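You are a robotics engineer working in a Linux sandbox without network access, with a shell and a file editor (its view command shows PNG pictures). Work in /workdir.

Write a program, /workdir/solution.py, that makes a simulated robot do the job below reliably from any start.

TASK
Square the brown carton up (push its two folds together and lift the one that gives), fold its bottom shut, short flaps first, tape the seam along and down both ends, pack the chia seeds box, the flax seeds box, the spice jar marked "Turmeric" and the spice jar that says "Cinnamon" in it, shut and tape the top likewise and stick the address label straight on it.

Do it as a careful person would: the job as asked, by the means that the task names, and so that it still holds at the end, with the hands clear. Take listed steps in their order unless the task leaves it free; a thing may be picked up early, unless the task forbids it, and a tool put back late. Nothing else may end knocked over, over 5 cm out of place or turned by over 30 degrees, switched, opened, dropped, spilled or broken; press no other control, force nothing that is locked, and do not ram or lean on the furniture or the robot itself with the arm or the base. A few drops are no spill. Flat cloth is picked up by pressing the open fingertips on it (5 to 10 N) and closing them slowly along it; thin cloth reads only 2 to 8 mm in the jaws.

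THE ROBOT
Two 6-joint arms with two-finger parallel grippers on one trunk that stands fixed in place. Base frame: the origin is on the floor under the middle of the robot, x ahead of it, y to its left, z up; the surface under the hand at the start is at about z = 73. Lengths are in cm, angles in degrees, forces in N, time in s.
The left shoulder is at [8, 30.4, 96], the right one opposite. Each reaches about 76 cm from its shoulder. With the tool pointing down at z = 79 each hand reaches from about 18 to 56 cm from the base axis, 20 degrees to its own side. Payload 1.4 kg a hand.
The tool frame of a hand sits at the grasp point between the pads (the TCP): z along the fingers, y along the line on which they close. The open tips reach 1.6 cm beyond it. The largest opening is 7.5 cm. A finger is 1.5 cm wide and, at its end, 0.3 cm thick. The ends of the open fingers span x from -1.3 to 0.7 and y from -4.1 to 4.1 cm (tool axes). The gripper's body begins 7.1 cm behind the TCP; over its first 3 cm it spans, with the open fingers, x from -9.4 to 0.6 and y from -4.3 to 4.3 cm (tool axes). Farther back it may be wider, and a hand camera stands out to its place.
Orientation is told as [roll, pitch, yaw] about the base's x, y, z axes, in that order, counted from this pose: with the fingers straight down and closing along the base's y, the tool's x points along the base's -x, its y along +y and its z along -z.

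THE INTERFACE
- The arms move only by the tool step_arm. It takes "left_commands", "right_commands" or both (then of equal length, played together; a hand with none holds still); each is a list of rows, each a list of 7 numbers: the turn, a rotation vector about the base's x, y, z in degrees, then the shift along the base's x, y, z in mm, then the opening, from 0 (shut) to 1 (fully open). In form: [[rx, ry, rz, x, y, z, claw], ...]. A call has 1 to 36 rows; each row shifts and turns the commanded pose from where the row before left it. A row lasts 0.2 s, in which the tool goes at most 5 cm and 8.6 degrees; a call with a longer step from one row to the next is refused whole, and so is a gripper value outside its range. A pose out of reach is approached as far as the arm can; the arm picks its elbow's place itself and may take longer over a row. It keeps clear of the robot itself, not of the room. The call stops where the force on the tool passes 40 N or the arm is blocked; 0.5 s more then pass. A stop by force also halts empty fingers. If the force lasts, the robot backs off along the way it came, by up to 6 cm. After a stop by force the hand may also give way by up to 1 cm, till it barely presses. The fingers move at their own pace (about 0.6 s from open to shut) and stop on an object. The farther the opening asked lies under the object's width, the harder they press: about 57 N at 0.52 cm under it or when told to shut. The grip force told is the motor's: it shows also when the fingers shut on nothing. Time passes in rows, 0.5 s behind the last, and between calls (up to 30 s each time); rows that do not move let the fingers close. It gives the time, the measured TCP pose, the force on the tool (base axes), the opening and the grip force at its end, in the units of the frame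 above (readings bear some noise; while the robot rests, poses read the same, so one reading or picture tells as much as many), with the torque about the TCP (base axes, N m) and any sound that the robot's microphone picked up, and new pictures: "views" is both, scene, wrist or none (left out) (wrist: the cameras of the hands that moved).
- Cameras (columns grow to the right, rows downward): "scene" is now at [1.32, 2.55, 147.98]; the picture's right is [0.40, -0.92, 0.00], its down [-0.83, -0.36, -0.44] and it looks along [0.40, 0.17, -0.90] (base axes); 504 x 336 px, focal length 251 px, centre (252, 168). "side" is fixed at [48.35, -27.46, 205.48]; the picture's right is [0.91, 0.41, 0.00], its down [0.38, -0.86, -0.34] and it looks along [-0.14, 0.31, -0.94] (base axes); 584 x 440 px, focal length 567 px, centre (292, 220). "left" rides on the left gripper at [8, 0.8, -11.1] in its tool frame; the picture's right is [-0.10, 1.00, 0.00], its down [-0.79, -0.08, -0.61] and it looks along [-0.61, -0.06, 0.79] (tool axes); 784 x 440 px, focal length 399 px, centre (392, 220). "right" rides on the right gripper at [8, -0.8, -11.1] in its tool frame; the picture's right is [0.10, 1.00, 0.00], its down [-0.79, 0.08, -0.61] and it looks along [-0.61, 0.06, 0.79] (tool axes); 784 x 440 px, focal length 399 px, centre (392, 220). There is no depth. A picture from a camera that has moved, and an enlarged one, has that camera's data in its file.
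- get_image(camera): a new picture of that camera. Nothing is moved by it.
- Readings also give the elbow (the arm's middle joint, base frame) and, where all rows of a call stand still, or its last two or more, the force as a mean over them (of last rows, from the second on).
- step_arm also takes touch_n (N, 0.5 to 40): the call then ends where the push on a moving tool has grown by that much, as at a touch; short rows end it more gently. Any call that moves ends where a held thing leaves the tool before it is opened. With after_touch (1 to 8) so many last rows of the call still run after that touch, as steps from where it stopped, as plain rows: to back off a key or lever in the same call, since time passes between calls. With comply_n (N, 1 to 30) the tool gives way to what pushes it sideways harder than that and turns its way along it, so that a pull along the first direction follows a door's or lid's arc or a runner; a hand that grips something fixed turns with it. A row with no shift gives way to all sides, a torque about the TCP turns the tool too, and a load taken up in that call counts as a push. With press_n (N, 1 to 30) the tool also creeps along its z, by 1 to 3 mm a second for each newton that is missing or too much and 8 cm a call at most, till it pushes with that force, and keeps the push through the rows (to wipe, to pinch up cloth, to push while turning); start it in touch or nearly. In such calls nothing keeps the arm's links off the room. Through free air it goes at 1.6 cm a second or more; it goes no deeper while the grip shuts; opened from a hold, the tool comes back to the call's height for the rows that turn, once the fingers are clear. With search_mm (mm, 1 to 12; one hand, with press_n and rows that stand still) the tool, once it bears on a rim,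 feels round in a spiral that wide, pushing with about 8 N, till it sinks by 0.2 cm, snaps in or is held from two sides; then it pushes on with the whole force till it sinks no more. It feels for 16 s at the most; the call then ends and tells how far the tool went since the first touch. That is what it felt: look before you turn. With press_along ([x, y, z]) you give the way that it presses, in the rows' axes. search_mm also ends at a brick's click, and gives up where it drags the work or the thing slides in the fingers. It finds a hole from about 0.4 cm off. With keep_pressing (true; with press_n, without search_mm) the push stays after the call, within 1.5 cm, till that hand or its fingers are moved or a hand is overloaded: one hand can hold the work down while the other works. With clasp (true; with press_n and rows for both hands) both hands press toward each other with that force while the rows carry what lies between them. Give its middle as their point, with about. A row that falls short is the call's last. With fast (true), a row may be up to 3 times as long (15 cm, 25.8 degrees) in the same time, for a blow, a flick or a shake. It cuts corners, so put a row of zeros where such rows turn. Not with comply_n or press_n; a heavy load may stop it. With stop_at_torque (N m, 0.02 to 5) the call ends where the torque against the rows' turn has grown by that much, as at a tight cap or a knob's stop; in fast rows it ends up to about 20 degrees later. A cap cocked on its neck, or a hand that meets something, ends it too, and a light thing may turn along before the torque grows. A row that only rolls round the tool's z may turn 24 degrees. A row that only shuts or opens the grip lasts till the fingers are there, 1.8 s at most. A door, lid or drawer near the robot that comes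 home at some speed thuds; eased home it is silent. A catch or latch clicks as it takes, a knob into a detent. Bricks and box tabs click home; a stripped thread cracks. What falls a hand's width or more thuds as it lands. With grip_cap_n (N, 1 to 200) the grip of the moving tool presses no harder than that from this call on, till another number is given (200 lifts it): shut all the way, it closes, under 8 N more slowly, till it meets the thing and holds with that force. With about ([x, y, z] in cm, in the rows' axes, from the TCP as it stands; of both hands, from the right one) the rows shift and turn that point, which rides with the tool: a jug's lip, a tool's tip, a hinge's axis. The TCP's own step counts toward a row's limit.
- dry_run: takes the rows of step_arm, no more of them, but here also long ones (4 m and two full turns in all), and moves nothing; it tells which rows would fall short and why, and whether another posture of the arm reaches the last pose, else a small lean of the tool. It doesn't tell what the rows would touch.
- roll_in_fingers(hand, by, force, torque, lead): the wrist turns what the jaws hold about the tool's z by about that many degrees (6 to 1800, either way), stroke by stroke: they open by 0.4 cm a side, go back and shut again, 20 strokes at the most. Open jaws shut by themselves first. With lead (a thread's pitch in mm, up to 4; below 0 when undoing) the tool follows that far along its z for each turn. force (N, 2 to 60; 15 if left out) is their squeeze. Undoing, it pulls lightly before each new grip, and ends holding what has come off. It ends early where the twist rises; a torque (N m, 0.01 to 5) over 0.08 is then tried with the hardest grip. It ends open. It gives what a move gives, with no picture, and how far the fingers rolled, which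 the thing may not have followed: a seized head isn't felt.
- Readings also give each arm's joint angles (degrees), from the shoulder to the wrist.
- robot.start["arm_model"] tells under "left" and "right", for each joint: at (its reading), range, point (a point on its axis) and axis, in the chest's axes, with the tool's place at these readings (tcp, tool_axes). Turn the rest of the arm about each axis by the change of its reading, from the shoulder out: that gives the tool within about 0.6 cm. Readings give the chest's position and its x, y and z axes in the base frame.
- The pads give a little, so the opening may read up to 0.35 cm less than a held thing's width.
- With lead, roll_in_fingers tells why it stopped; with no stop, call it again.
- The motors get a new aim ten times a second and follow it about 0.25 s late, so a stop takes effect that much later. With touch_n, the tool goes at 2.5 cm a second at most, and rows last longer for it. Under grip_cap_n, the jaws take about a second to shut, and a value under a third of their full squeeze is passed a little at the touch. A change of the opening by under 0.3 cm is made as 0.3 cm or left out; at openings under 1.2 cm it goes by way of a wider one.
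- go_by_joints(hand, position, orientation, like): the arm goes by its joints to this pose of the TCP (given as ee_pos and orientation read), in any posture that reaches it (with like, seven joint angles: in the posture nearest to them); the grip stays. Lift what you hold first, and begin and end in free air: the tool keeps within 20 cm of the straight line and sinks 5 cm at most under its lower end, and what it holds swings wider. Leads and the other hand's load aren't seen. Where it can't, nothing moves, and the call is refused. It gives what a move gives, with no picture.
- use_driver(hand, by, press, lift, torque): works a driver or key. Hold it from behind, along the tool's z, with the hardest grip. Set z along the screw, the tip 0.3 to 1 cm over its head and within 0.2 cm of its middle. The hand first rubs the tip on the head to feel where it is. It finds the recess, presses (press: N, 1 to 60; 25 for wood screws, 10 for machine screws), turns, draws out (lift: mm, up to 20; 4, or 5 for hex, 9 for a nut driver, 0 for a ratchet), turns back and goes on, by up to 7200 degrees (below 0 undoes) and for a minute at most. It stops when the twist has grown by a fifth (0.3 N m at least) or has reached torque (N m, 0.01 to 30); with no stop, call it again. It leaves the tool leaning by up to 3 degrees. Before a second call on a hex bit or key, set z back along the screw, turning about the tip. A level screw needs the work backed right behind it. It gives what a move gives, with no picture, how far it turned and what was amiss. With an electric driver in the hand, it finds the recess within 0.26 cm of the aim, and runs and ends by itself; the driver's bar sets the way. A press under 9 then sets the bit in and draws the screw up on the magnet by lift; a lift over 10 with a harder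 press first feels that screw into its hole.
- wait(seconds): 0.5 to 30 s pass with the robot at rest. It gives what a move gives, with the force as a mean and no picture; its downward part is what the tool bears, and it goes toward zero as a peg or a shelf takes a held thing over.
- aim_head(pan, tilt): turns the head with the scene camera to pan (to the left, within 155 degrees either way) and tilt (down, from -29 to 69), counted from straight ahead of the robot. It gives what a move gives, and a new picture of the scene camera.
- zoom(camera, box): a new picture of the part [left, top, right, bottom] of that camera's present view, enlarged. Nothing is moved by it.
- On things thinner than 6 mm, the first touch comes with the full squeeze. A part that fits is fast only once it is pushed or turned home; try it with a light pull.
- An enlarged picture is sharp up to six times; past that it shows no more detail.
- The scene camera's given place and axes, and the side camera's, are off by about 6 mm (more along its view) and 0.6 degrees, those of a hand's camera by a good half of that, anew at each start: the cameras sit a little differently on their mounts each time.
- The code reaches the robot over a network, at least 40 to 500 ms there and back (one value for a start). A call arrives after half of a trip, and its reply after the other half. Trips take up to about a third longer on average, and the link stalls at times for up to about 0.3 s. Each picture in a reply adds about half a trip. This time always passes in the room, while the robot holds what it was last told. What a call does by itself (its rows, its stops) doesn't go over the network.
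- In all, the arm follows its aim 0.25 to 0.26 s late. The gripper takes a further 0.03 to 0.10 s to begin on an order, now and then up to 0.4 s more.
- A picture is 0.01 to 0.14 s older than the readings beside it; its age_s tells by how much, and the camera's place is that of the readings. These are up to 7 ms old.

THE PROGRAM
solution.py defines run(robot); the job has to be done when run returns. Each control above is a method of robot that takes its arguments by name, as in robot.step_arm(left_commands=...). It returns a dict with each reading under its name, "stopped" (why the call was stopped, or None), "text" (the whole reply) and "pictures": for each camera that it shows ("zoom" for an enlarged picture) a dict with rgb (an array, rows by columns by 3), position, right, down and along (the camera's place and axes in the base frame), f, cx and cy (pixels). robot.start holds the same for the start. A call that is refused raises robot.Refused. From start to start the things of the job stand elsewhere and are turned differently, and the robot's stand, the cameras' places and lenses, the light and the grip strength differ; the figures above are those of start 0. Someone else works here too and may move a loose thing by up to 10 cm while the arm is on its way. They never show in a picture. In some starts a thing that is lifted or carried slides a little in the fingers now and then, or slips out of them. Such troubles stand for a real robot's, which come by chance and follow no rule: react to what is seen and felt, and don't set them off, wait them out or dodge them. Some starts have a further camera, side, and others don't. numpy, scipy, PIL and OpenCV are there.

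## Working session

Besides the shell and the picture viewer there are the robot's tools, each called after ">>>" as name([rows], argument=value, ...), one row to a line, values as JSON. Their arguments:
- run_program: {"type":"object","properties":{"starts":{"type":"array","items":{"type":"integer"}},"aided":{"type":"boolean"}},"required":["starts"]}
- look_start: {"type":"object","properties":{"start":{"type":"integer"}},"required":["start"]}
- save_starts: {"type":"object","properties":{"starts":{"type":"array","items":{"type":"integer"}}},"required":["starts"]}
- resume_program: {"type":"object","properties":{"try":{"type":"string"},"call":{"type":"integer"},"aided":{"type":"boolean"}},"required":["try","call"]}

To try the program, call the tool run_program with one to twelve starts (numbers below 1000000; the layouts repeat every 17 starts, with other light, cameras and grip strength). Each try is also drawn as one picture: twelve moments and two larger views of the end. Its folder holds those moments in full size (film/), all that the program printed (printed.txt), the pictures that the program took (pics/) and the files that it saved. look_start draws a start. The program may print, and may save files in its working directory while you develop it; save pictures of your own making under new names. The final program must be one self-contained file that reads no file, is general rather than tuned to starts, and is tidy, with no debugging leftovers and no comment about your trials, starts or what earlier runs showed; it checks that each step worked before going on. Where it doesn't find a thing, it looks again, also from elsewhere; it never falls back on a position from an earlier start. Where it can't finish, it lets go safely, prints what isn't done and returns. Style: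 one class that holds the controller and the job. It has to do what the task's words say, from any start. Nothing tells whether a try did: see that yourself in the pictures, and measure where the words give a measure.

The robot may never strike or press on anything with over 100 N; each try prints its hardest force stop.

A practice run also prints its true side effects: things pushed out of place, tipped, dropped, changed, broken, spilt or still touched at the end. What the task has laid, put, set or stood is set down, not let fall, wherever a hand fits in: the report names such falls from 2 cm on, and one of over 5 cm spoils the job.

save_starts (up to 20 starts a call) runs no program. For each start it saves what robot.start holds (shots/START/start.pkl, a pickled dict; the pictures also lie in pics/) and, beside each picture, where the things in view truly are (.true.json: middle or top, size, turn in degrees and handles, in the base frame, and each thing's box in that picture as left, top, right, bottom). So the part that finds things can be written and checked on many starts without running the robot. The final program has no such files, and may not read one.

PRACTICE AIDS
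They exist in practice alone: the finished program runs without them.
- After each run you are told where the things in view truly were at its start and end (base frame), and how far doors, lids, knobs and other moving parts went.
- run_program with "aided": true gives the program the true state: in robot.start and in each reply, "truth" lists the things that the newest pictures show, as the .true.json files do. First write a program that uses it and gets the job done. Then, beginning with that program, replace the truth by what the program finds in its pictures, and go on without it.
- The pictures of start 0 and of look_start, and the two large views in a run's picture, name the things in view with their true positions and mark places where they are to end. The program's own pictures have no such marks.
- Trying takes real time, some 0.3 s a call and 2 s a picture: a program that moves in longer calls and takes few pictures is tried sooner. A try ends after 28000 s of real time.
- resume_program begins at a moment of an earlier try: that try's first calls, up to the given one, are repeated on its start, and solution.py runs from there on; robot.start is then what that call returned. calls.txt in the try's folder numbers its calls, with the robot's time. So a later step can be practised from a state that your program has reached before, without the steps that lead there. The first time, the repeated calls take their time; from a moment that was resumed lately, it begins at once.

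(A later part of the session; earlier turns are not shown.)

View /workdir/view/m314b.png

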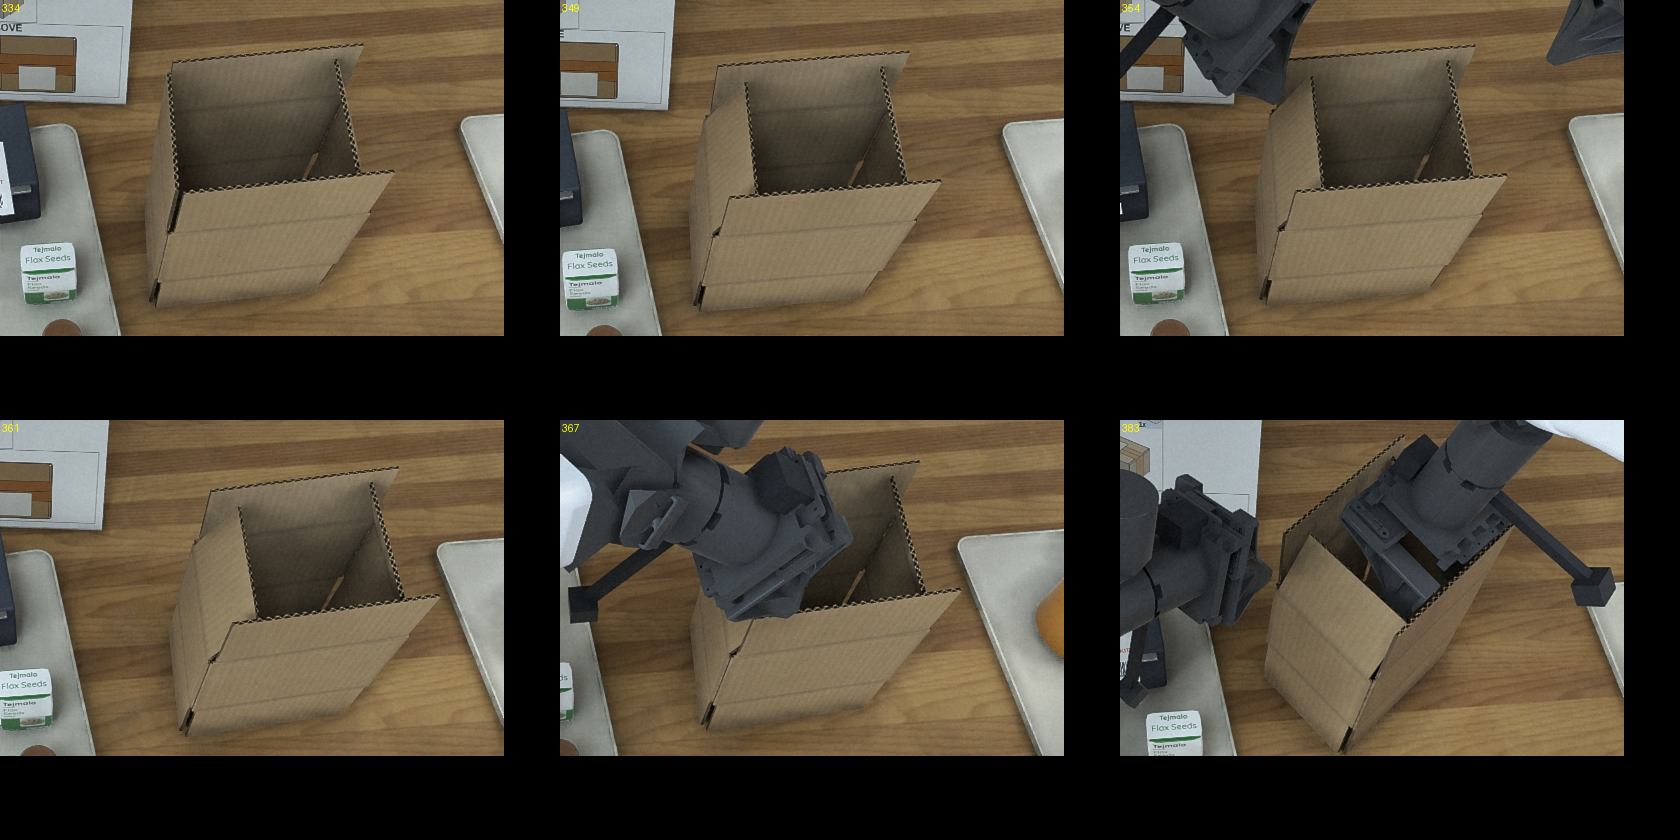

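```bash
cd /workdir; ls tools | tr '\n' ' '; cat S.py | head -30; sed -n '/    def for_carton(/,+14p' solution.py; sed -n '/    def take_tone_of_wood(/,+14p' solution.py; sed -n '/    def look(/,+42p' solution.py; sed -n '/^def variants(/,+22p' solution.py; sed -n '/^def carton_overlap(/,+16p' solution.py; sed -n '/^def tipped(/,+14p' solution.py; sed -n '/^def resting(/,+10p' solution.py; grep -n "^FOLDING_PLACE\|FOLDING_PLACE =\|self.carton = dict(frame\|dict(frame=" solution.py; grep -ln "fit_carton" tools/* dev/* 2>/dev/null
```

```text
c3.py cal1.py cal2.py cal3.py coll.py data.py ed.py foldmap.py g1.py gs.py kin0.py lint.py mock.py mock2.py mock3.py mont.py ortho.py probe.py refind.py relay.py restore.py set.py t1.py tab.py tapes.py """from S import * : the program's code for offline work"""
import glob as _g, sys as _s
_src=''.join(open(f).read() for f in sorted(_g.glob('/workdir/src/[a-y]_*.py')))+'\n\nSTATE=None\n'+open('/workdir/dev/wrap.py').read()
open('/tmp/S_src.py','w').write(_src)
exec(compile(_src,'/tmp/S_src.py','exec'))
import glob, json, os, sys
from PIL import Image
def loadpic(f):
    d=json.load(open(f.replace('.png','.json')))
    d={k:(np.array(v) if isinstance(v,list) else v) for k,v in d.items()}
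    d['rgb']=np.array(Image.open(f).convert('RGB')); return d
def sheet(ims,cols,scale=1,out='/workdir/view/a.png'):
    ims=[cv2.resize(i,None,fx=scale,fy=scale,interpolation=cv2.INTER_AREA if scale<1 else cv2.INTER_CUBIC) for i in ims]
    ims=[i if i.ndim==3 else np.dstack([i]*3) for i in ims]
    h=max(i.shape[0] for i in ims); w=max(i.shape[1] for i in ims); rows=-(-len(ims)//cols)
    M=np.zeros((h*rows,w*cols,3),np.uint8)
    for k,i in enumerate(ims): M[k//cols*h:k//cols*h+i.shape[0],k%cols*w:k%cols*w+i.shape[1]]=i
    Image.fromarray(M).save(out)
def label(im,t): 
    im=np.ascontiguousarray(im); cv2.putText(im,str(t),(3,22),0,.8,(0,0,0),4); cv2.putText(im,str(t),(3,22),0,.8,(255,255,0),2); return im
if os.path.exists('/workdir/view/a.png'): os.remove('/workdir/view/a.png')
def truth(s):
    T={}
    for f in glob.glob(f'/workdir/shots/{s%17}/pics/*.true.json'):
        for t in json.load(open(f))['things']:
            if t not in T.setdefault(t['name'],[]) and all(t.get('centre')!=u.get('centre') for u in T[t['name']]): T[t['name']].append(t)
    return T
def latest(s,name): return fetch(sorted(glob.glob(f'/workdir/runs/*_start{s}/{name}.pkl'))[-1])
def draw(pic,model,values,im=None,col=(0,255,255),crop=3):
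    im=pic['rgb'].copy() if im is None else im; edges,solids=model(np.array(values,float))
    def for_carton(self, picture):
        """The picture with what else stands in it, its tape, and each pixel's likeness: 1 for card or tape, -1 for table.

        Card is paler than the wood or, where warm sunlight gives it the wood's hue, much lighter.
        """
        others = [solid for name in (*THINGS, 'tape gun') for solid in self.solids[name]]
        image = cv2.GaussianBlur(tones(picture['rgb']), (0, 0), 1)
        lightness, paleness = image[..., 0], self.paleness(image)
        wooden = abs(paleness) < abs(paleness).min() + .1
        sunlit = np.maximum(lightness - np.median(lightness[wooden]) - .1, 0) * (abs(paleness) < .3)
        hue = np.maximum(paleness, np.minimum(paleness + .8 * sunlit, .4))
        likeness = np.interp(hue, (-.8, -.55, -.4, .07, .18, .62, .8), (1, 0, -1, -1, 1, 1, -.1))
        likeness *= np.interp(lightness - np.median(lightness), (-1, -.5), (0, 1))
        likeness = cv2.morphologyEx(likeness.astype(np.float32), cv2.MORPH_OPEN, np.ones((4, 4)))
        off_table = box(np.eye(4), (10, -90, TABLE - .1), (self.table_edge + .5, 60, TABLE))
    def take_tone_of_wood(self, picture):
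        image = top_view(picture, table_grid((24, -70), (72, 45), .5, TABLE))
        self.wood = np.nanmedian(image[abs(image[..., 1] - np.nanpercentile(image[..., 1], 30)) < .06], 0)

    def find_furniture(self, picture):
        """The trays, the table's near edge and the card that stands behind the goods."""
        points = table_grid((16, -80), (80, 60), .5, TABLE + .3)
        image = top_view(picture, points)
        paleness = self.paleness(image)
        wooden = cv2.morphologyEx((abs(paleness) < .35).astype(np.uint8), cv2.MORPH_OPEN, np.ones((3, 3)))
        self.table_edge = np.median(points[wooden.argmax(0), 0, 0][abs(points[0, :, 1] + 18) < 20])
        on_table = np.isfinite(paleness) & (points[..., 0] > self.table_edge)
        places = best_places(np.where(on_table, (abs(paleness - .1) > .45) - .5, -.3), points, TRAY_SIZE, 6, 1.5)
        fits = [fit_model([picture], tray_model, place, (1.5, 1.5, 4)) for place in places if 25 < place[0] < 64]
        self.solids['trays'] = []
    def look(self, points, scale=3):
        """A picture of the points from the head that knows what hides them."""
        balls = [self.balls(hand, self.hand_angles(hand), self.width(hand)) for hand in SIDE]
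        return dict(self.photo(points, scale), balls=tuple(np.concatenate(part) for part in zip(*balls)))

    def clear_view(self, points):
        """Takes the arms out of the head's sight of the points."""
        for hand in SIDE:
            centres, radii = self.balls(hand)
            if hidden(self.head['position'], points, [], (centres, radii + 1.5)).any():
                self.park(hand)

    def for_carton(self, picture):
        """The picture with what else stands in it, its tape, and each pixel's likeness: 1 for card or tape, -1 for table.

        Card is paler than the wood or, where warm sunlight gives it the wood's hue, much lighter.
        """
        others = [solid for name in (*THINGS, 'tape gun') for solid in self.solids[name]]
        image = cv2.GaussianBlur(tones(picture['rgb']), (0, 0), 1)
        lightness, paleness = image[..., 0], self.paleness(image)
        wooden = abs(paleness) < abs(paleness).min() + .1
        sunlit = np.maximum(lightness - np.median(lightness[wooden]) - .1, 0) * (abs(paleness) < .3)
        hue = np.maximum(paleness, np.minimum(paleness + .8 * sunlit, .4))
        likeness = np.interp(hue, (-.8, -.55, -.4, .07, .18, .62, .8), (1, 0, -1, -1, 1, 1, -.1))
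        likeness *= np.interp(lightness - np.median(lightness), (-1, -.5), (0, 1))
        likeness = cv2.morphologyEx(likeness.astype(np.float32), cv2.MORPH_OPEN, np.ones((4, 4)))
        off_table = box(np.eye(4), (10, -90, TABLE - .1), (self.table_edge + .5, 60, TABLE))
        likeness *= uncovered(picture) * ~silhouette(picture, [off_table, *others])
        tape = (paleness < -.6) & (likeness > 0)
        return dict(picture, solids=others, likeness=likeness, tape=tape.astype(np.float32))

    @staticmethod
    def fit_carton(picture, carton, reach=2., turned=4., skew=3., flaps=0.):
        """Corrects a state's pose, skew and upper flaps, which may be off by so much. Returns how well it fits, and it."""
        def changed(values):
            return dict(moved(carton, (*values[:2], 0), values[2]), skew=carton['skew'] + values[3],
                        upper=carton['upper'] + values[4:])

        def model(values):
            return outline(carton_solids(changed(values)))

        steps = np.arange(-2 * reach, 2 * reach + .1, .6)
        offsets = np.column_stack(grid(steps, steps, [0]))
def variants(carton):
    """The states that a carton may be in if its creases have not kept or taken their bends."""
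    rigid = carton['lower'].min() > 80
    if lying(carton):
        return [dict(carton, skew=skew) for skew in ([90] if rigid else [2, 20, 38, 55, 72, 88, 110])]
    if carton.get('taped'):
        return [carton]
    uppers = carton['upper'], (0, 0, 0, 0), (0, 60, 0, 60), (0, 88, 42, 88), (42, 88, 42, 88), (90, 90, 90, 90)
    return [dict(carton, skew=skew, upper=np.array(upper, float))
            for skew in ([90] if rigid else [45, 65, 88, 112]) for upper in uppers if abs(skew - 90) < 10 or max(upper) < 70]


def moving_panels(cartons):
    """The panels of a carton that passes through several states, each with one pose for each state."""
    states = [carton_panels(carton) for carton in cartons]
    return {name: (np.array([state[name][0] for state in states]), half) for name, (_, half) in states[0].items()}


def lying_carton(x, y, yaw, skew):
    """The carton on its front wall, whose middle is at x, y."""
    frame = standing(x, y, yaw, TABLE + BOARD + WIDTH / 2) @ turn(X, 90)
    return {'frame': frame, 'skew': skew, 'upper': np.zeros(4), 'lower': np.zeros(4)}

def carton_overlap(picture, carton):
    """The overlap of a carton, less if its tape is not to be seen, or if tape is seen on one that lies or stands open."""
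    solids = carton_solids(carton)
    inside = silhouette(picture, solids)
    shows_tape = picture['tape'][inside].sum() > .08 * abs(picture['likeness'][inside]).sum()
    at_odds = not shows_tape if carton.get('taped') else shows_tape and carton['upper'].max() < 30
    return overlap(picture, solids) - .3 * at_odds


def slide_over(picture, solids):
    """The level shift that lays boxes best over the pixels that look like them."""
    mask, middle = silhouette(picture, solids), np.mean([frame[:3, 3] for frame, _ in solids], 0)
    left, top, width, height = cv2.boundingRect(mask.astype(np.uint8))
    fit = cv2.matchTemplate(picture['likeness'], mask[top:top + height, left:left + width].astype(np.float32), cv2.TM_CCORR)
    return on_level(picture, project(picture, middle) + cv2.minMaxLoc(fit)[3] - (left, top), middle[2]) - middle


def tipped(carton, x, y):
    """The state after a quarter turn away from the robot. A lying carton's upper flaps are those that point at the robot."""
    frame = resting(carton, turn(carton['frame'][:3, 0], -90) @ carton['frame'], x, y)
    if lying(carton):
        return dict(carton, frame=frame)
    opposite = [FAR, RIGHT, NEAR, LEFT]
    return {'frame': frame @ turn(X, 180), 'skew': 90, 'upper': carton['lower'][opposite], 'lower': carton['upper'][opposite]}


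def falls(carton):
    """The states that a carton may tip into; one that stands with its taped end up may roll on till it is upright."""
    first = tipped(carton, *WORK_SPOT[:2])
    return [first, tipped(first, *WORK_SPOT[:2])] if carton.get('taped') else [first]


def resting(carton, frame, x, y):
    """A pose of the carton, moved so that it rests on the table with its middle over x, y."""
    points = np.concatenate([corners(solid) for solid in carton_solids(dict(carton, frame=frame))])
    return shift((x - frame[0, 3], y - frame[1, 3], TABLE - points[:, 2].min())) @ frame


def tipped(carton, x, y):
    """The state after a quarter turn away from the robot. A lying carton's upper flaps are those that point at the robot."""
    frame = resting(carton, turn(carton['frame'][:3, 0], -90) @ carton['frame'], x, y)
    if lying(carton):
        return dict(carton, frame=frame)
537:FOLDING_PLACE, TAPING_PLACE, PACKING_PLACE = (40, -16, -85), (47.5, -18, -47), (34.5, -11, -100)
```

```bash
cd /workdir && cat > /tmp/h.py <<'E'
from S import *
import collections
def one(run):
    L=[l.split() for l in open(f'runs/{run}/calls.txt') if l[0].isdigit()]
    pics=sorted(glob.glob(f'runs/{run}/pics/*_zoom.png')); k=-1; want=False; out=[]
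    for a,b in zip([['0','0','s','x']]+L,L):
        if b[3]=='wait' and 7.7<float(b[1])-float(a[1])<9.6: want=True
        if b[3]=='zoom':
            k+=1
            if want: out.append(pics[k]); want=False
    for n,f in enumerate(out[:1]):
        p=loadpic(f); p['balls']=(np.array([[0,0,0.]]),np.array([.1]))
        J=CartonPacker.__new__(CartonPacker); J.solids=collections.defaultdict(list); J.table_edge=18
        J.take_tone_of_wood(p); p=J.for_carton(p)
        c={'frame':turn(Z,-88),'skew':86,'upper':np.array([0,45.,0,45]),'lower':np.zeros(4)}
        c['frame']=resting(c,c['frame'],40,-16)
        q,c=J.fit_carton(p,c,3,4,5,(4,12,4,12))
        r=[J.fit_carton(p,dict(c,upper=np.array([0,a,0,a],float)),.6,2,3,flaps=(4,12,4,12)) for a in (64,30)]
        print(run,f[-12:-9],*[f"| q {q:.2f} skew {c['skew']:.0f} {c['upper'].round()}" for q,c in r],flush=True)
for s in sys.argv[1:]:
    try: one(s)
    except Exception as e: print(s,'ERR',repr(e),flush=True)
E
export OMP_NUM_THREADS=1 OPENBLAS_NUM_THREADS=1
(timeout 50 ./py /tmp/h.py 160_start{314,310,311,312,313,315} 159_start{298,299,300,301,302,303} > /tmp/h1 2>&1 &  timeout 50 ./py /tmp/h.py 160_start{316,317,318,319,320,321} 159_start{304,305,306,307,308,309} > /tmp/h2 2>&1; wait); cat /tmp/h1 /tmp/h2
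```

```text
160_start314 361 | q -0.18 skew 88 [-0. 66. -1. 64.] | q -0.19 skew 88 [ 0. 36. -1. 30.]
160_start310 240 | q 1.23 skew 85 [-0. 61. -1. 67.] | q 1.17 skew 85 [ 1. 23. -1. 30.]
160_start311 226 | q 1.27 skew 89 [ 0. 62. -4. 63.] | q 1.19 skew 89 [-0. 24. -3. 30.]
160_start312 241 | q 1.21 skew 86 [ 3. 64. -2. 62.] | q 1.16 skew 86 [ 2. 26. -1. 30.]
160_start313 216 | q 1.19 skew 85 [ 1. 62. -1. 67.] | q 1.15 skew 85 [-1. 23.  1. 31.]
160_start315 210 | q 1.29 skew 87 [-2. 66. -2. 64.] | q 1.21 skew 87 [-3. 25. -2. 31.]
159_start298 221 | q 1.24 skew 86 [-1. 65. -1. 66.] | q 1.17 skew 86 [-1. 25. -0. 30.]
159_start299 217 | q 1.22 skew 89 [ 2. 61. -3. 63.] | q 1.14 skew 89 [ 1. 25. -2. 30.]
159_start300 214 | q 1.20 skew 84 [-0. 61.  3. 67.] | q 1.13 skew 84 [ 2. 22.  2. 29.]
159_start301 218 | q 1.28 skew 88 [-0. 61. -2. 64.] | q 1.20 skew 88 [-0. 23. -1. 30.]
159_start302 213 | q 1.30 skew 85 [-2. 61. -1. 67.] | q 1.11 skew 86 [-3. 13.  2. 56.]
159_start303 298 | q 1.28 skew 86 [-0. 61. -5. 64.] | q 1.16 skew 87 [-2. 21. -3. 30.]
160_start316 213 | q 1.26 skew 86 [ 4. 65. -0. 66.] | q 1.20 skew 87 [ 3. 26.  0. 30.]
160_start317 218 | q 1.23 skew 89 [ 1. 58. -6. 63.] | q 1.16 skew 90 [-0. 21. -5. 29.]
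160_start318 227 | q 1.27 skew 86 [-0. 61. -4. 63.] | q 1.21 skew 86 [ 1. 21. -3. 31.]
160_start319 208 | q 1.26 skew 86 [ 2. 62. -1. 62.] | q 1.19 skew 87 [ 2. 24. -1. 31.]
160_start320 226 | q 1.18 skew 86 [ 1. 61.  1. 67.] | q 1.16 skew 85 [ 1. 25.  2. 30.]
160_start321 214 | q 1.26 skew 89 [ 1. 60. -5. 62.] | q 1.18 skew 89 [ 1. 24. -4. 32.]
159_start304 210 | q 1.31 skew 87 [ 3. 61. -5. 62.] | q 1.20 skew 88 [ 1. 26. -3. 31.]
159_start305 211 | q 1.22 skew 86 [-0. 64. -2. 68.] | q 1.08 skew 86 [ 1. 25. -2. 55.]
159_start306 221 | q 1.23 skew 86 [-2. 64. -1. 65.] | q 1.16 skew 86 [-4. 21. -1. 28.]
159_start307 212 | q 1.28 skew 87 [ 2. 64. -1. 65.] | q 1.18 skew 87 [-0. 25. -3. 30.]
159_start308 210 | q 1.29 skew 86 [ 1. 64. -2. 67.] | q 1.21 skew 86 [ 1. 23.  0. 30.]
159_start309 212 | q 1.27 skew 87 [ 0. 64. -5. 63.] | q 1.14 skew 86 [ 1. 18. -6. 30.]
```

```bash
cd /workdir && python3 - <<'E'
s=open('/tmp/h.py').read()
s=s.replace("for n,f in enumerate(out[:1]):","for n,f in enumerate(out[:1] if '314' in run else out[-1:]):")
s=s.replace("J.take_tone_of_wood(p); p=J.for_carton(p)","t=tones(p['rgb']); e=np.concatenate([t[:25].reshape(-1,t.shape[2]),t[-25:].reshape(-1,t.shape[2]),t[:,-60:].reshape(-1,t.shape[2])]); J.wood=np.median(e[abs(e[:,1]-np.percentile(e[:,1],20))<.06],0); p=J.for_carton(p)")
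s=s.replace("        c['frame']=resting(c,c['frame'],40,-16)\n","        if '314' not in run: c.update(skew=90,lower=np.full(4,90.),frame=turn(Z,-95))\n        c['frame']=resting(c,c['frame'],38,-14); c=moved(c,slide_over(shrunk(p,3),carton_solids(c)))\n")
s=s.replace("J.fit_carton(p,c,3,4,5,","J.fit_carton(p,c,2,6,5 if '314' in run else .1,")
open('/tmp/h.py','w').write(s)
E
export OMP_NUM_THREADS=1 OPENBLAS_NUM_THREADS=1
(timeout 40 ./py /tmp/h.py 160_start{314,310,311,312,313,315} 159_start{298,299,300} > /tmp/h1 2>&1 &  timeout 40 ./py /tmp/h.py 160_start{316,317,318,319,320,321} 159_start{303,305,306} > /tmp/h2 2>&1; wait); cat /tmp/h1 /tmp/h2
```

```text
160_start314 361 | q 1.17 skew 84 [-0. 62. -1. 63.] | q 1.19 skew 83 [-1. 27. -3. 24.]
160_start310 531 | q 1.21 skew 90 [ 2. 61.  3. 60.] | q 1.14 skew 89 [ 2. 13.  3. 32.]
160_start311 479 | q 1.22 skew 89 [-1. 56. -2. 61.] | q 1.14 skew 89 [-1. 13. -2. 31.]
160_start312 513 | q 1.19 skew 89 [ 1. 59.  2. 60.] | q 1.08 skew 89 [-1. 14.  3. 31.]
160_start313 477 | q 1.11 skew 90 [ 1. 60.  2. 59.] | q 1.04 skew 89 [ 3. 14.  2. 31.]
160_start315 465 | q 1.23 skew 90 [-1. 59.  2. 59.] | q 1.14 skew 90 [-2. 16.  3. 31.]
159_start298 524 | q 1.18 skew 90 [ 1. 59.  2. 61.] | q 1.07 skew 89 [-1. 14.  2. 31.]
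159_start299 555 | q 1.20 skew 89 [ 2. 59. -1. 61.] | q 1.11 skew 90 [ 2. 16.  0. 30.]
159_start300 492 | q 1.16 skew 90 [-2. 56.  5. 63.] | q 1.07 skew 90 [-1. 13.  4. 32.]
160_start316 475 | q 1.26 skew 90 [ 1. 59.  1. 60.] | q 1.19 skew 90 [ 2. 17.  1. 30.]
160_start317 493 | q 1.22 skew 90 [ 1. 56. -3. 58.] | q 1.12 skew 90 [-1.  9. -3. 30.]
160_start318 484 | q 1.28 skew 89 [ 3. 60.  0. 57.] | q 1.16 skew 89 [-0. 13. -0. 32.]
160_start319 461 | q 1.24 skew 89 [ 1. 60.  1. 59.] | q 1.14 skew 89 [ 1. 12.  1. 29.]
160_start320 508 | q 1.24 skew 89 [-0. 62.  3. 59.] | q 1.17 skew 89 [ 1. 18.  3. 30.]
160_start321 540 | q 1.25 skew 89 [ 1. 57. -3. 59.] | q 1.15 skew 90 [ 2. 10. -5. 30.]
159_start303 603 | q 1.27 skew 89 [ 1. 58. -7. 60.] | q 1.18 skew 90 [ 1. 16. -7. 31.]
159_start305 469 | q 1.18 skew 90 [ 2. 60.  4. 59.] | q 1.09 skew 90 [ 0. 15.  3. 32.]
159_start306 556 | q 1.12 skew 90 [-0. 59.  3. 61.] | q 1.02 skew 90 [-0. 12.  3. 30.]
```

```bash
cd /workdir && cat > /tmp/e.py <<'E'
import glob
def sub(a,b):
    fs=[f for f in glob.glob('src/*.py') if a in open(f).read()]
    assert len(fs)==1 and open(fs[0]).read().count(a)==1,(a,fs)
    s=open(fs[0]).read(); open(fs[0],'w').write(s.replace(a,b))
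sub('''    def check_carton(self, *others, **spreads):
        """Measures the carton. If it is not as expected it is searched for, also in other states."""''',
'''    def check_carton(self, *others, rivals=(), **spreads):
        """Measures the carton, in the expected state or a rival one. If none fits it is searched for, also in other states."""''')
sub('''        quality, carton = self.fit_carton(picture, self.carton, **spreads)
''','''        fits = [self.fit_carton(picture, state, **spreads) for state in (self.carton, *rivals)]
        quality, carton = max(fits, key=lambda fit: fit[0])
''')
sub('''            if upright and leaning:
                self.spread_long_flap''','''            unfolded = ()
            if upright and leaning:
                self.spread_long_flap''')
sub('''                self.fold_short_flaps(102)
            self.check_carton(flaps=(4, 12, 4, 12))''','''                self.fold_short_flaps(102)
                if self.whim < .2:
                    unfolded = self.with_flaps([30], RIGHT, LEFT)
            self.check_carton(rivals=unfolded, flaps=(4, 12, 4, 12))''')
sub('''        for attempt in range(7):
            self.place_carton(*self.free_place(*TAPING_PLACE))''','''        for attempt in range(7):
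            if self.carton['upper'].max() < 40:
                self.shut_short_flaps()
            self.place_carton(*self.free_place(*TAPING_PLACE))''')
E
python3 /tmp/e.py && ./build && python3 tools/lint.py && diff solution.py /tmp/final_160.py; cat > /tmp/t.py <<'E'
from S import *
import collections
for f in ('160_start314/pics/361','160_start320/pics/226'):
    p=loadpic(f'runs/{f}_zoom.png'); p['balls']=(np.array([[0,0,0.]]),np.array([.1]))
    J=CartonPacker.__new__(CartonPacker); J.solids=collections.defaultdict(list); J.table_edge=18; J.whim=0
    t=tones(p['rgb']); e=np.concatenate([t[:25].reshape(-1,t.shape[2]),t[-25:].reshape(-1,t.shape[2]),t[:,-60:].reshape(-1,t.shape[2])]); J.wood=np.median(e[abs(e[:,1]-np.percentile(e[:,1],20))<.06],0)
    c={'frame':turn(Z,-88),'skew':85,'upper':np.array([0,28.,0,28]),'lower':np.zeros(4)}
    c['frame']=resting(c,c['frame'],38,-14); J.carton=moved(c,slide_over(shrunk(J.for_carton(p),3),carton_solids(c)))
    J.look=lambda *a:p; J.clear_view=J.face_carton=lambda *a:None; n=[]
    def fold(l):
        n.append(1)
        if len(n)>2: raise Trouble('folds again')
        J.carton,=J.with_flaps([.63*l],RIGHT,LEFT)
    J.fold_short_flaps=fold
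    try: J.shut_short_flaps(); print(f,'accepted',len(n),J.carton['upper'].round())
    except Trouble as e: print(f,e,J.carton['upper'].round())
E
timeout 40 ./py /tmp/t.py; cp -r src src_161; cp solution.py /tmp/final_161.py; sed 's#view/a.png#view/tapes160.png#' tools/tapes.py > /tmp/tapes.py; timeout 40 ./py /tmp/tapes.py 160
```

```text
lines 2837 over 120: 85 over 130: 0 over 140: 0
['print(']
1544,1545c1544,1545
<     def check_carton(self, *others, rivals=(), **spreads):
<         """Measures the carton, in the expected state or a rival one. If none fits it is searched for, also in other states."""
---
>     def check_carton(self, *others, **spreads):
>         """Measures the carton. If it is not as expected it is searched for, also in other states."""
1549,1550c1549
<         fits = [self.fit_carton(picture, state, **spreads) for state in (self.carton, *rivals)]
<         quality, carton = max(fits, key=lambda fit: fit[0])
---
>         quality, carton = self.fit_carton(picture, self.carton, **spreads)
2091d2089
<             unfolded = ()
2098,2100c2096
<                 if self.whim < .2:
<                     unfolded = self.with_flaps([30], RIGHT, LEFT)
<             self.check_carton(rivals=unfolded, flaps=(4, 12, 4, 12))
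---
>             self.check_carton(flaps=(4, 12, 4, 12))
2106,2107d2101
<             if self.carton['upper'].max() < 40:
<                 self.shut_short_flaps()
160_start310 [362, 634] stops []
160_start311 [343, 424, 582] stops []
160_start312 [365, 620] stops []
160_start313 [343, 584] stops []
160_start314 [] stops ['128@350.5', '338@1133.2', '339@1134.0']
160_start315 [331, 410, 573] stops []
160_start316 [339, 419, 582] stops []
160_start317 [340, 581, 604, 628, 652] stops ['508@1363.8', '509@1364.7']
160_start318 [353, 591] stops []
160_start319 [328, 567] stops []
160_start320 [355, 617] stops []
160_start321 [331, 643] stops []
Traceback (most recent call last):
  File "/tmp/t.py", line 15, in <module>
    try: J.shut_short_flaps(); print(f,'accepted',len(n),J.carton['upper'].round())
         ~~~~~~~~~~~~~~~~~~^^
  File "/tmp/S_src.py", line 2113, in shut_short_flaps
    self.check_carton(rivals=unfolded, flaps=(4, 12, 4, 12))
    ~~~~~~~~~~~~~~~~~^^^^^^^^^^^^^^^^^^^^^^^^^^^^^^^^^^^^^^^
  File "/tmp/S_src.py", line 1556, in check_carton
    self.note('m', quality, carton)
    ^^^^^^^^^
AttributeError: 'CartonPacker' object has no attribute 'note'
```

```bash
cd /workdir && grep -c "self.note(" solution.py; sed -i 's/J.whim=0/J.whim=0; J.note=lambda *a,**k:None/' /tmp/t.py && timeout 40 ./py /tmp/t.py; python3 -m py_compile solution.py && echo compiled
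```

```text
0
160_start314/pics/361 folds again [-1. 26. -2. 25.]
160_start320/pics/226 accepted 1 [ 3. 63.  2. 63.]
compiled
```

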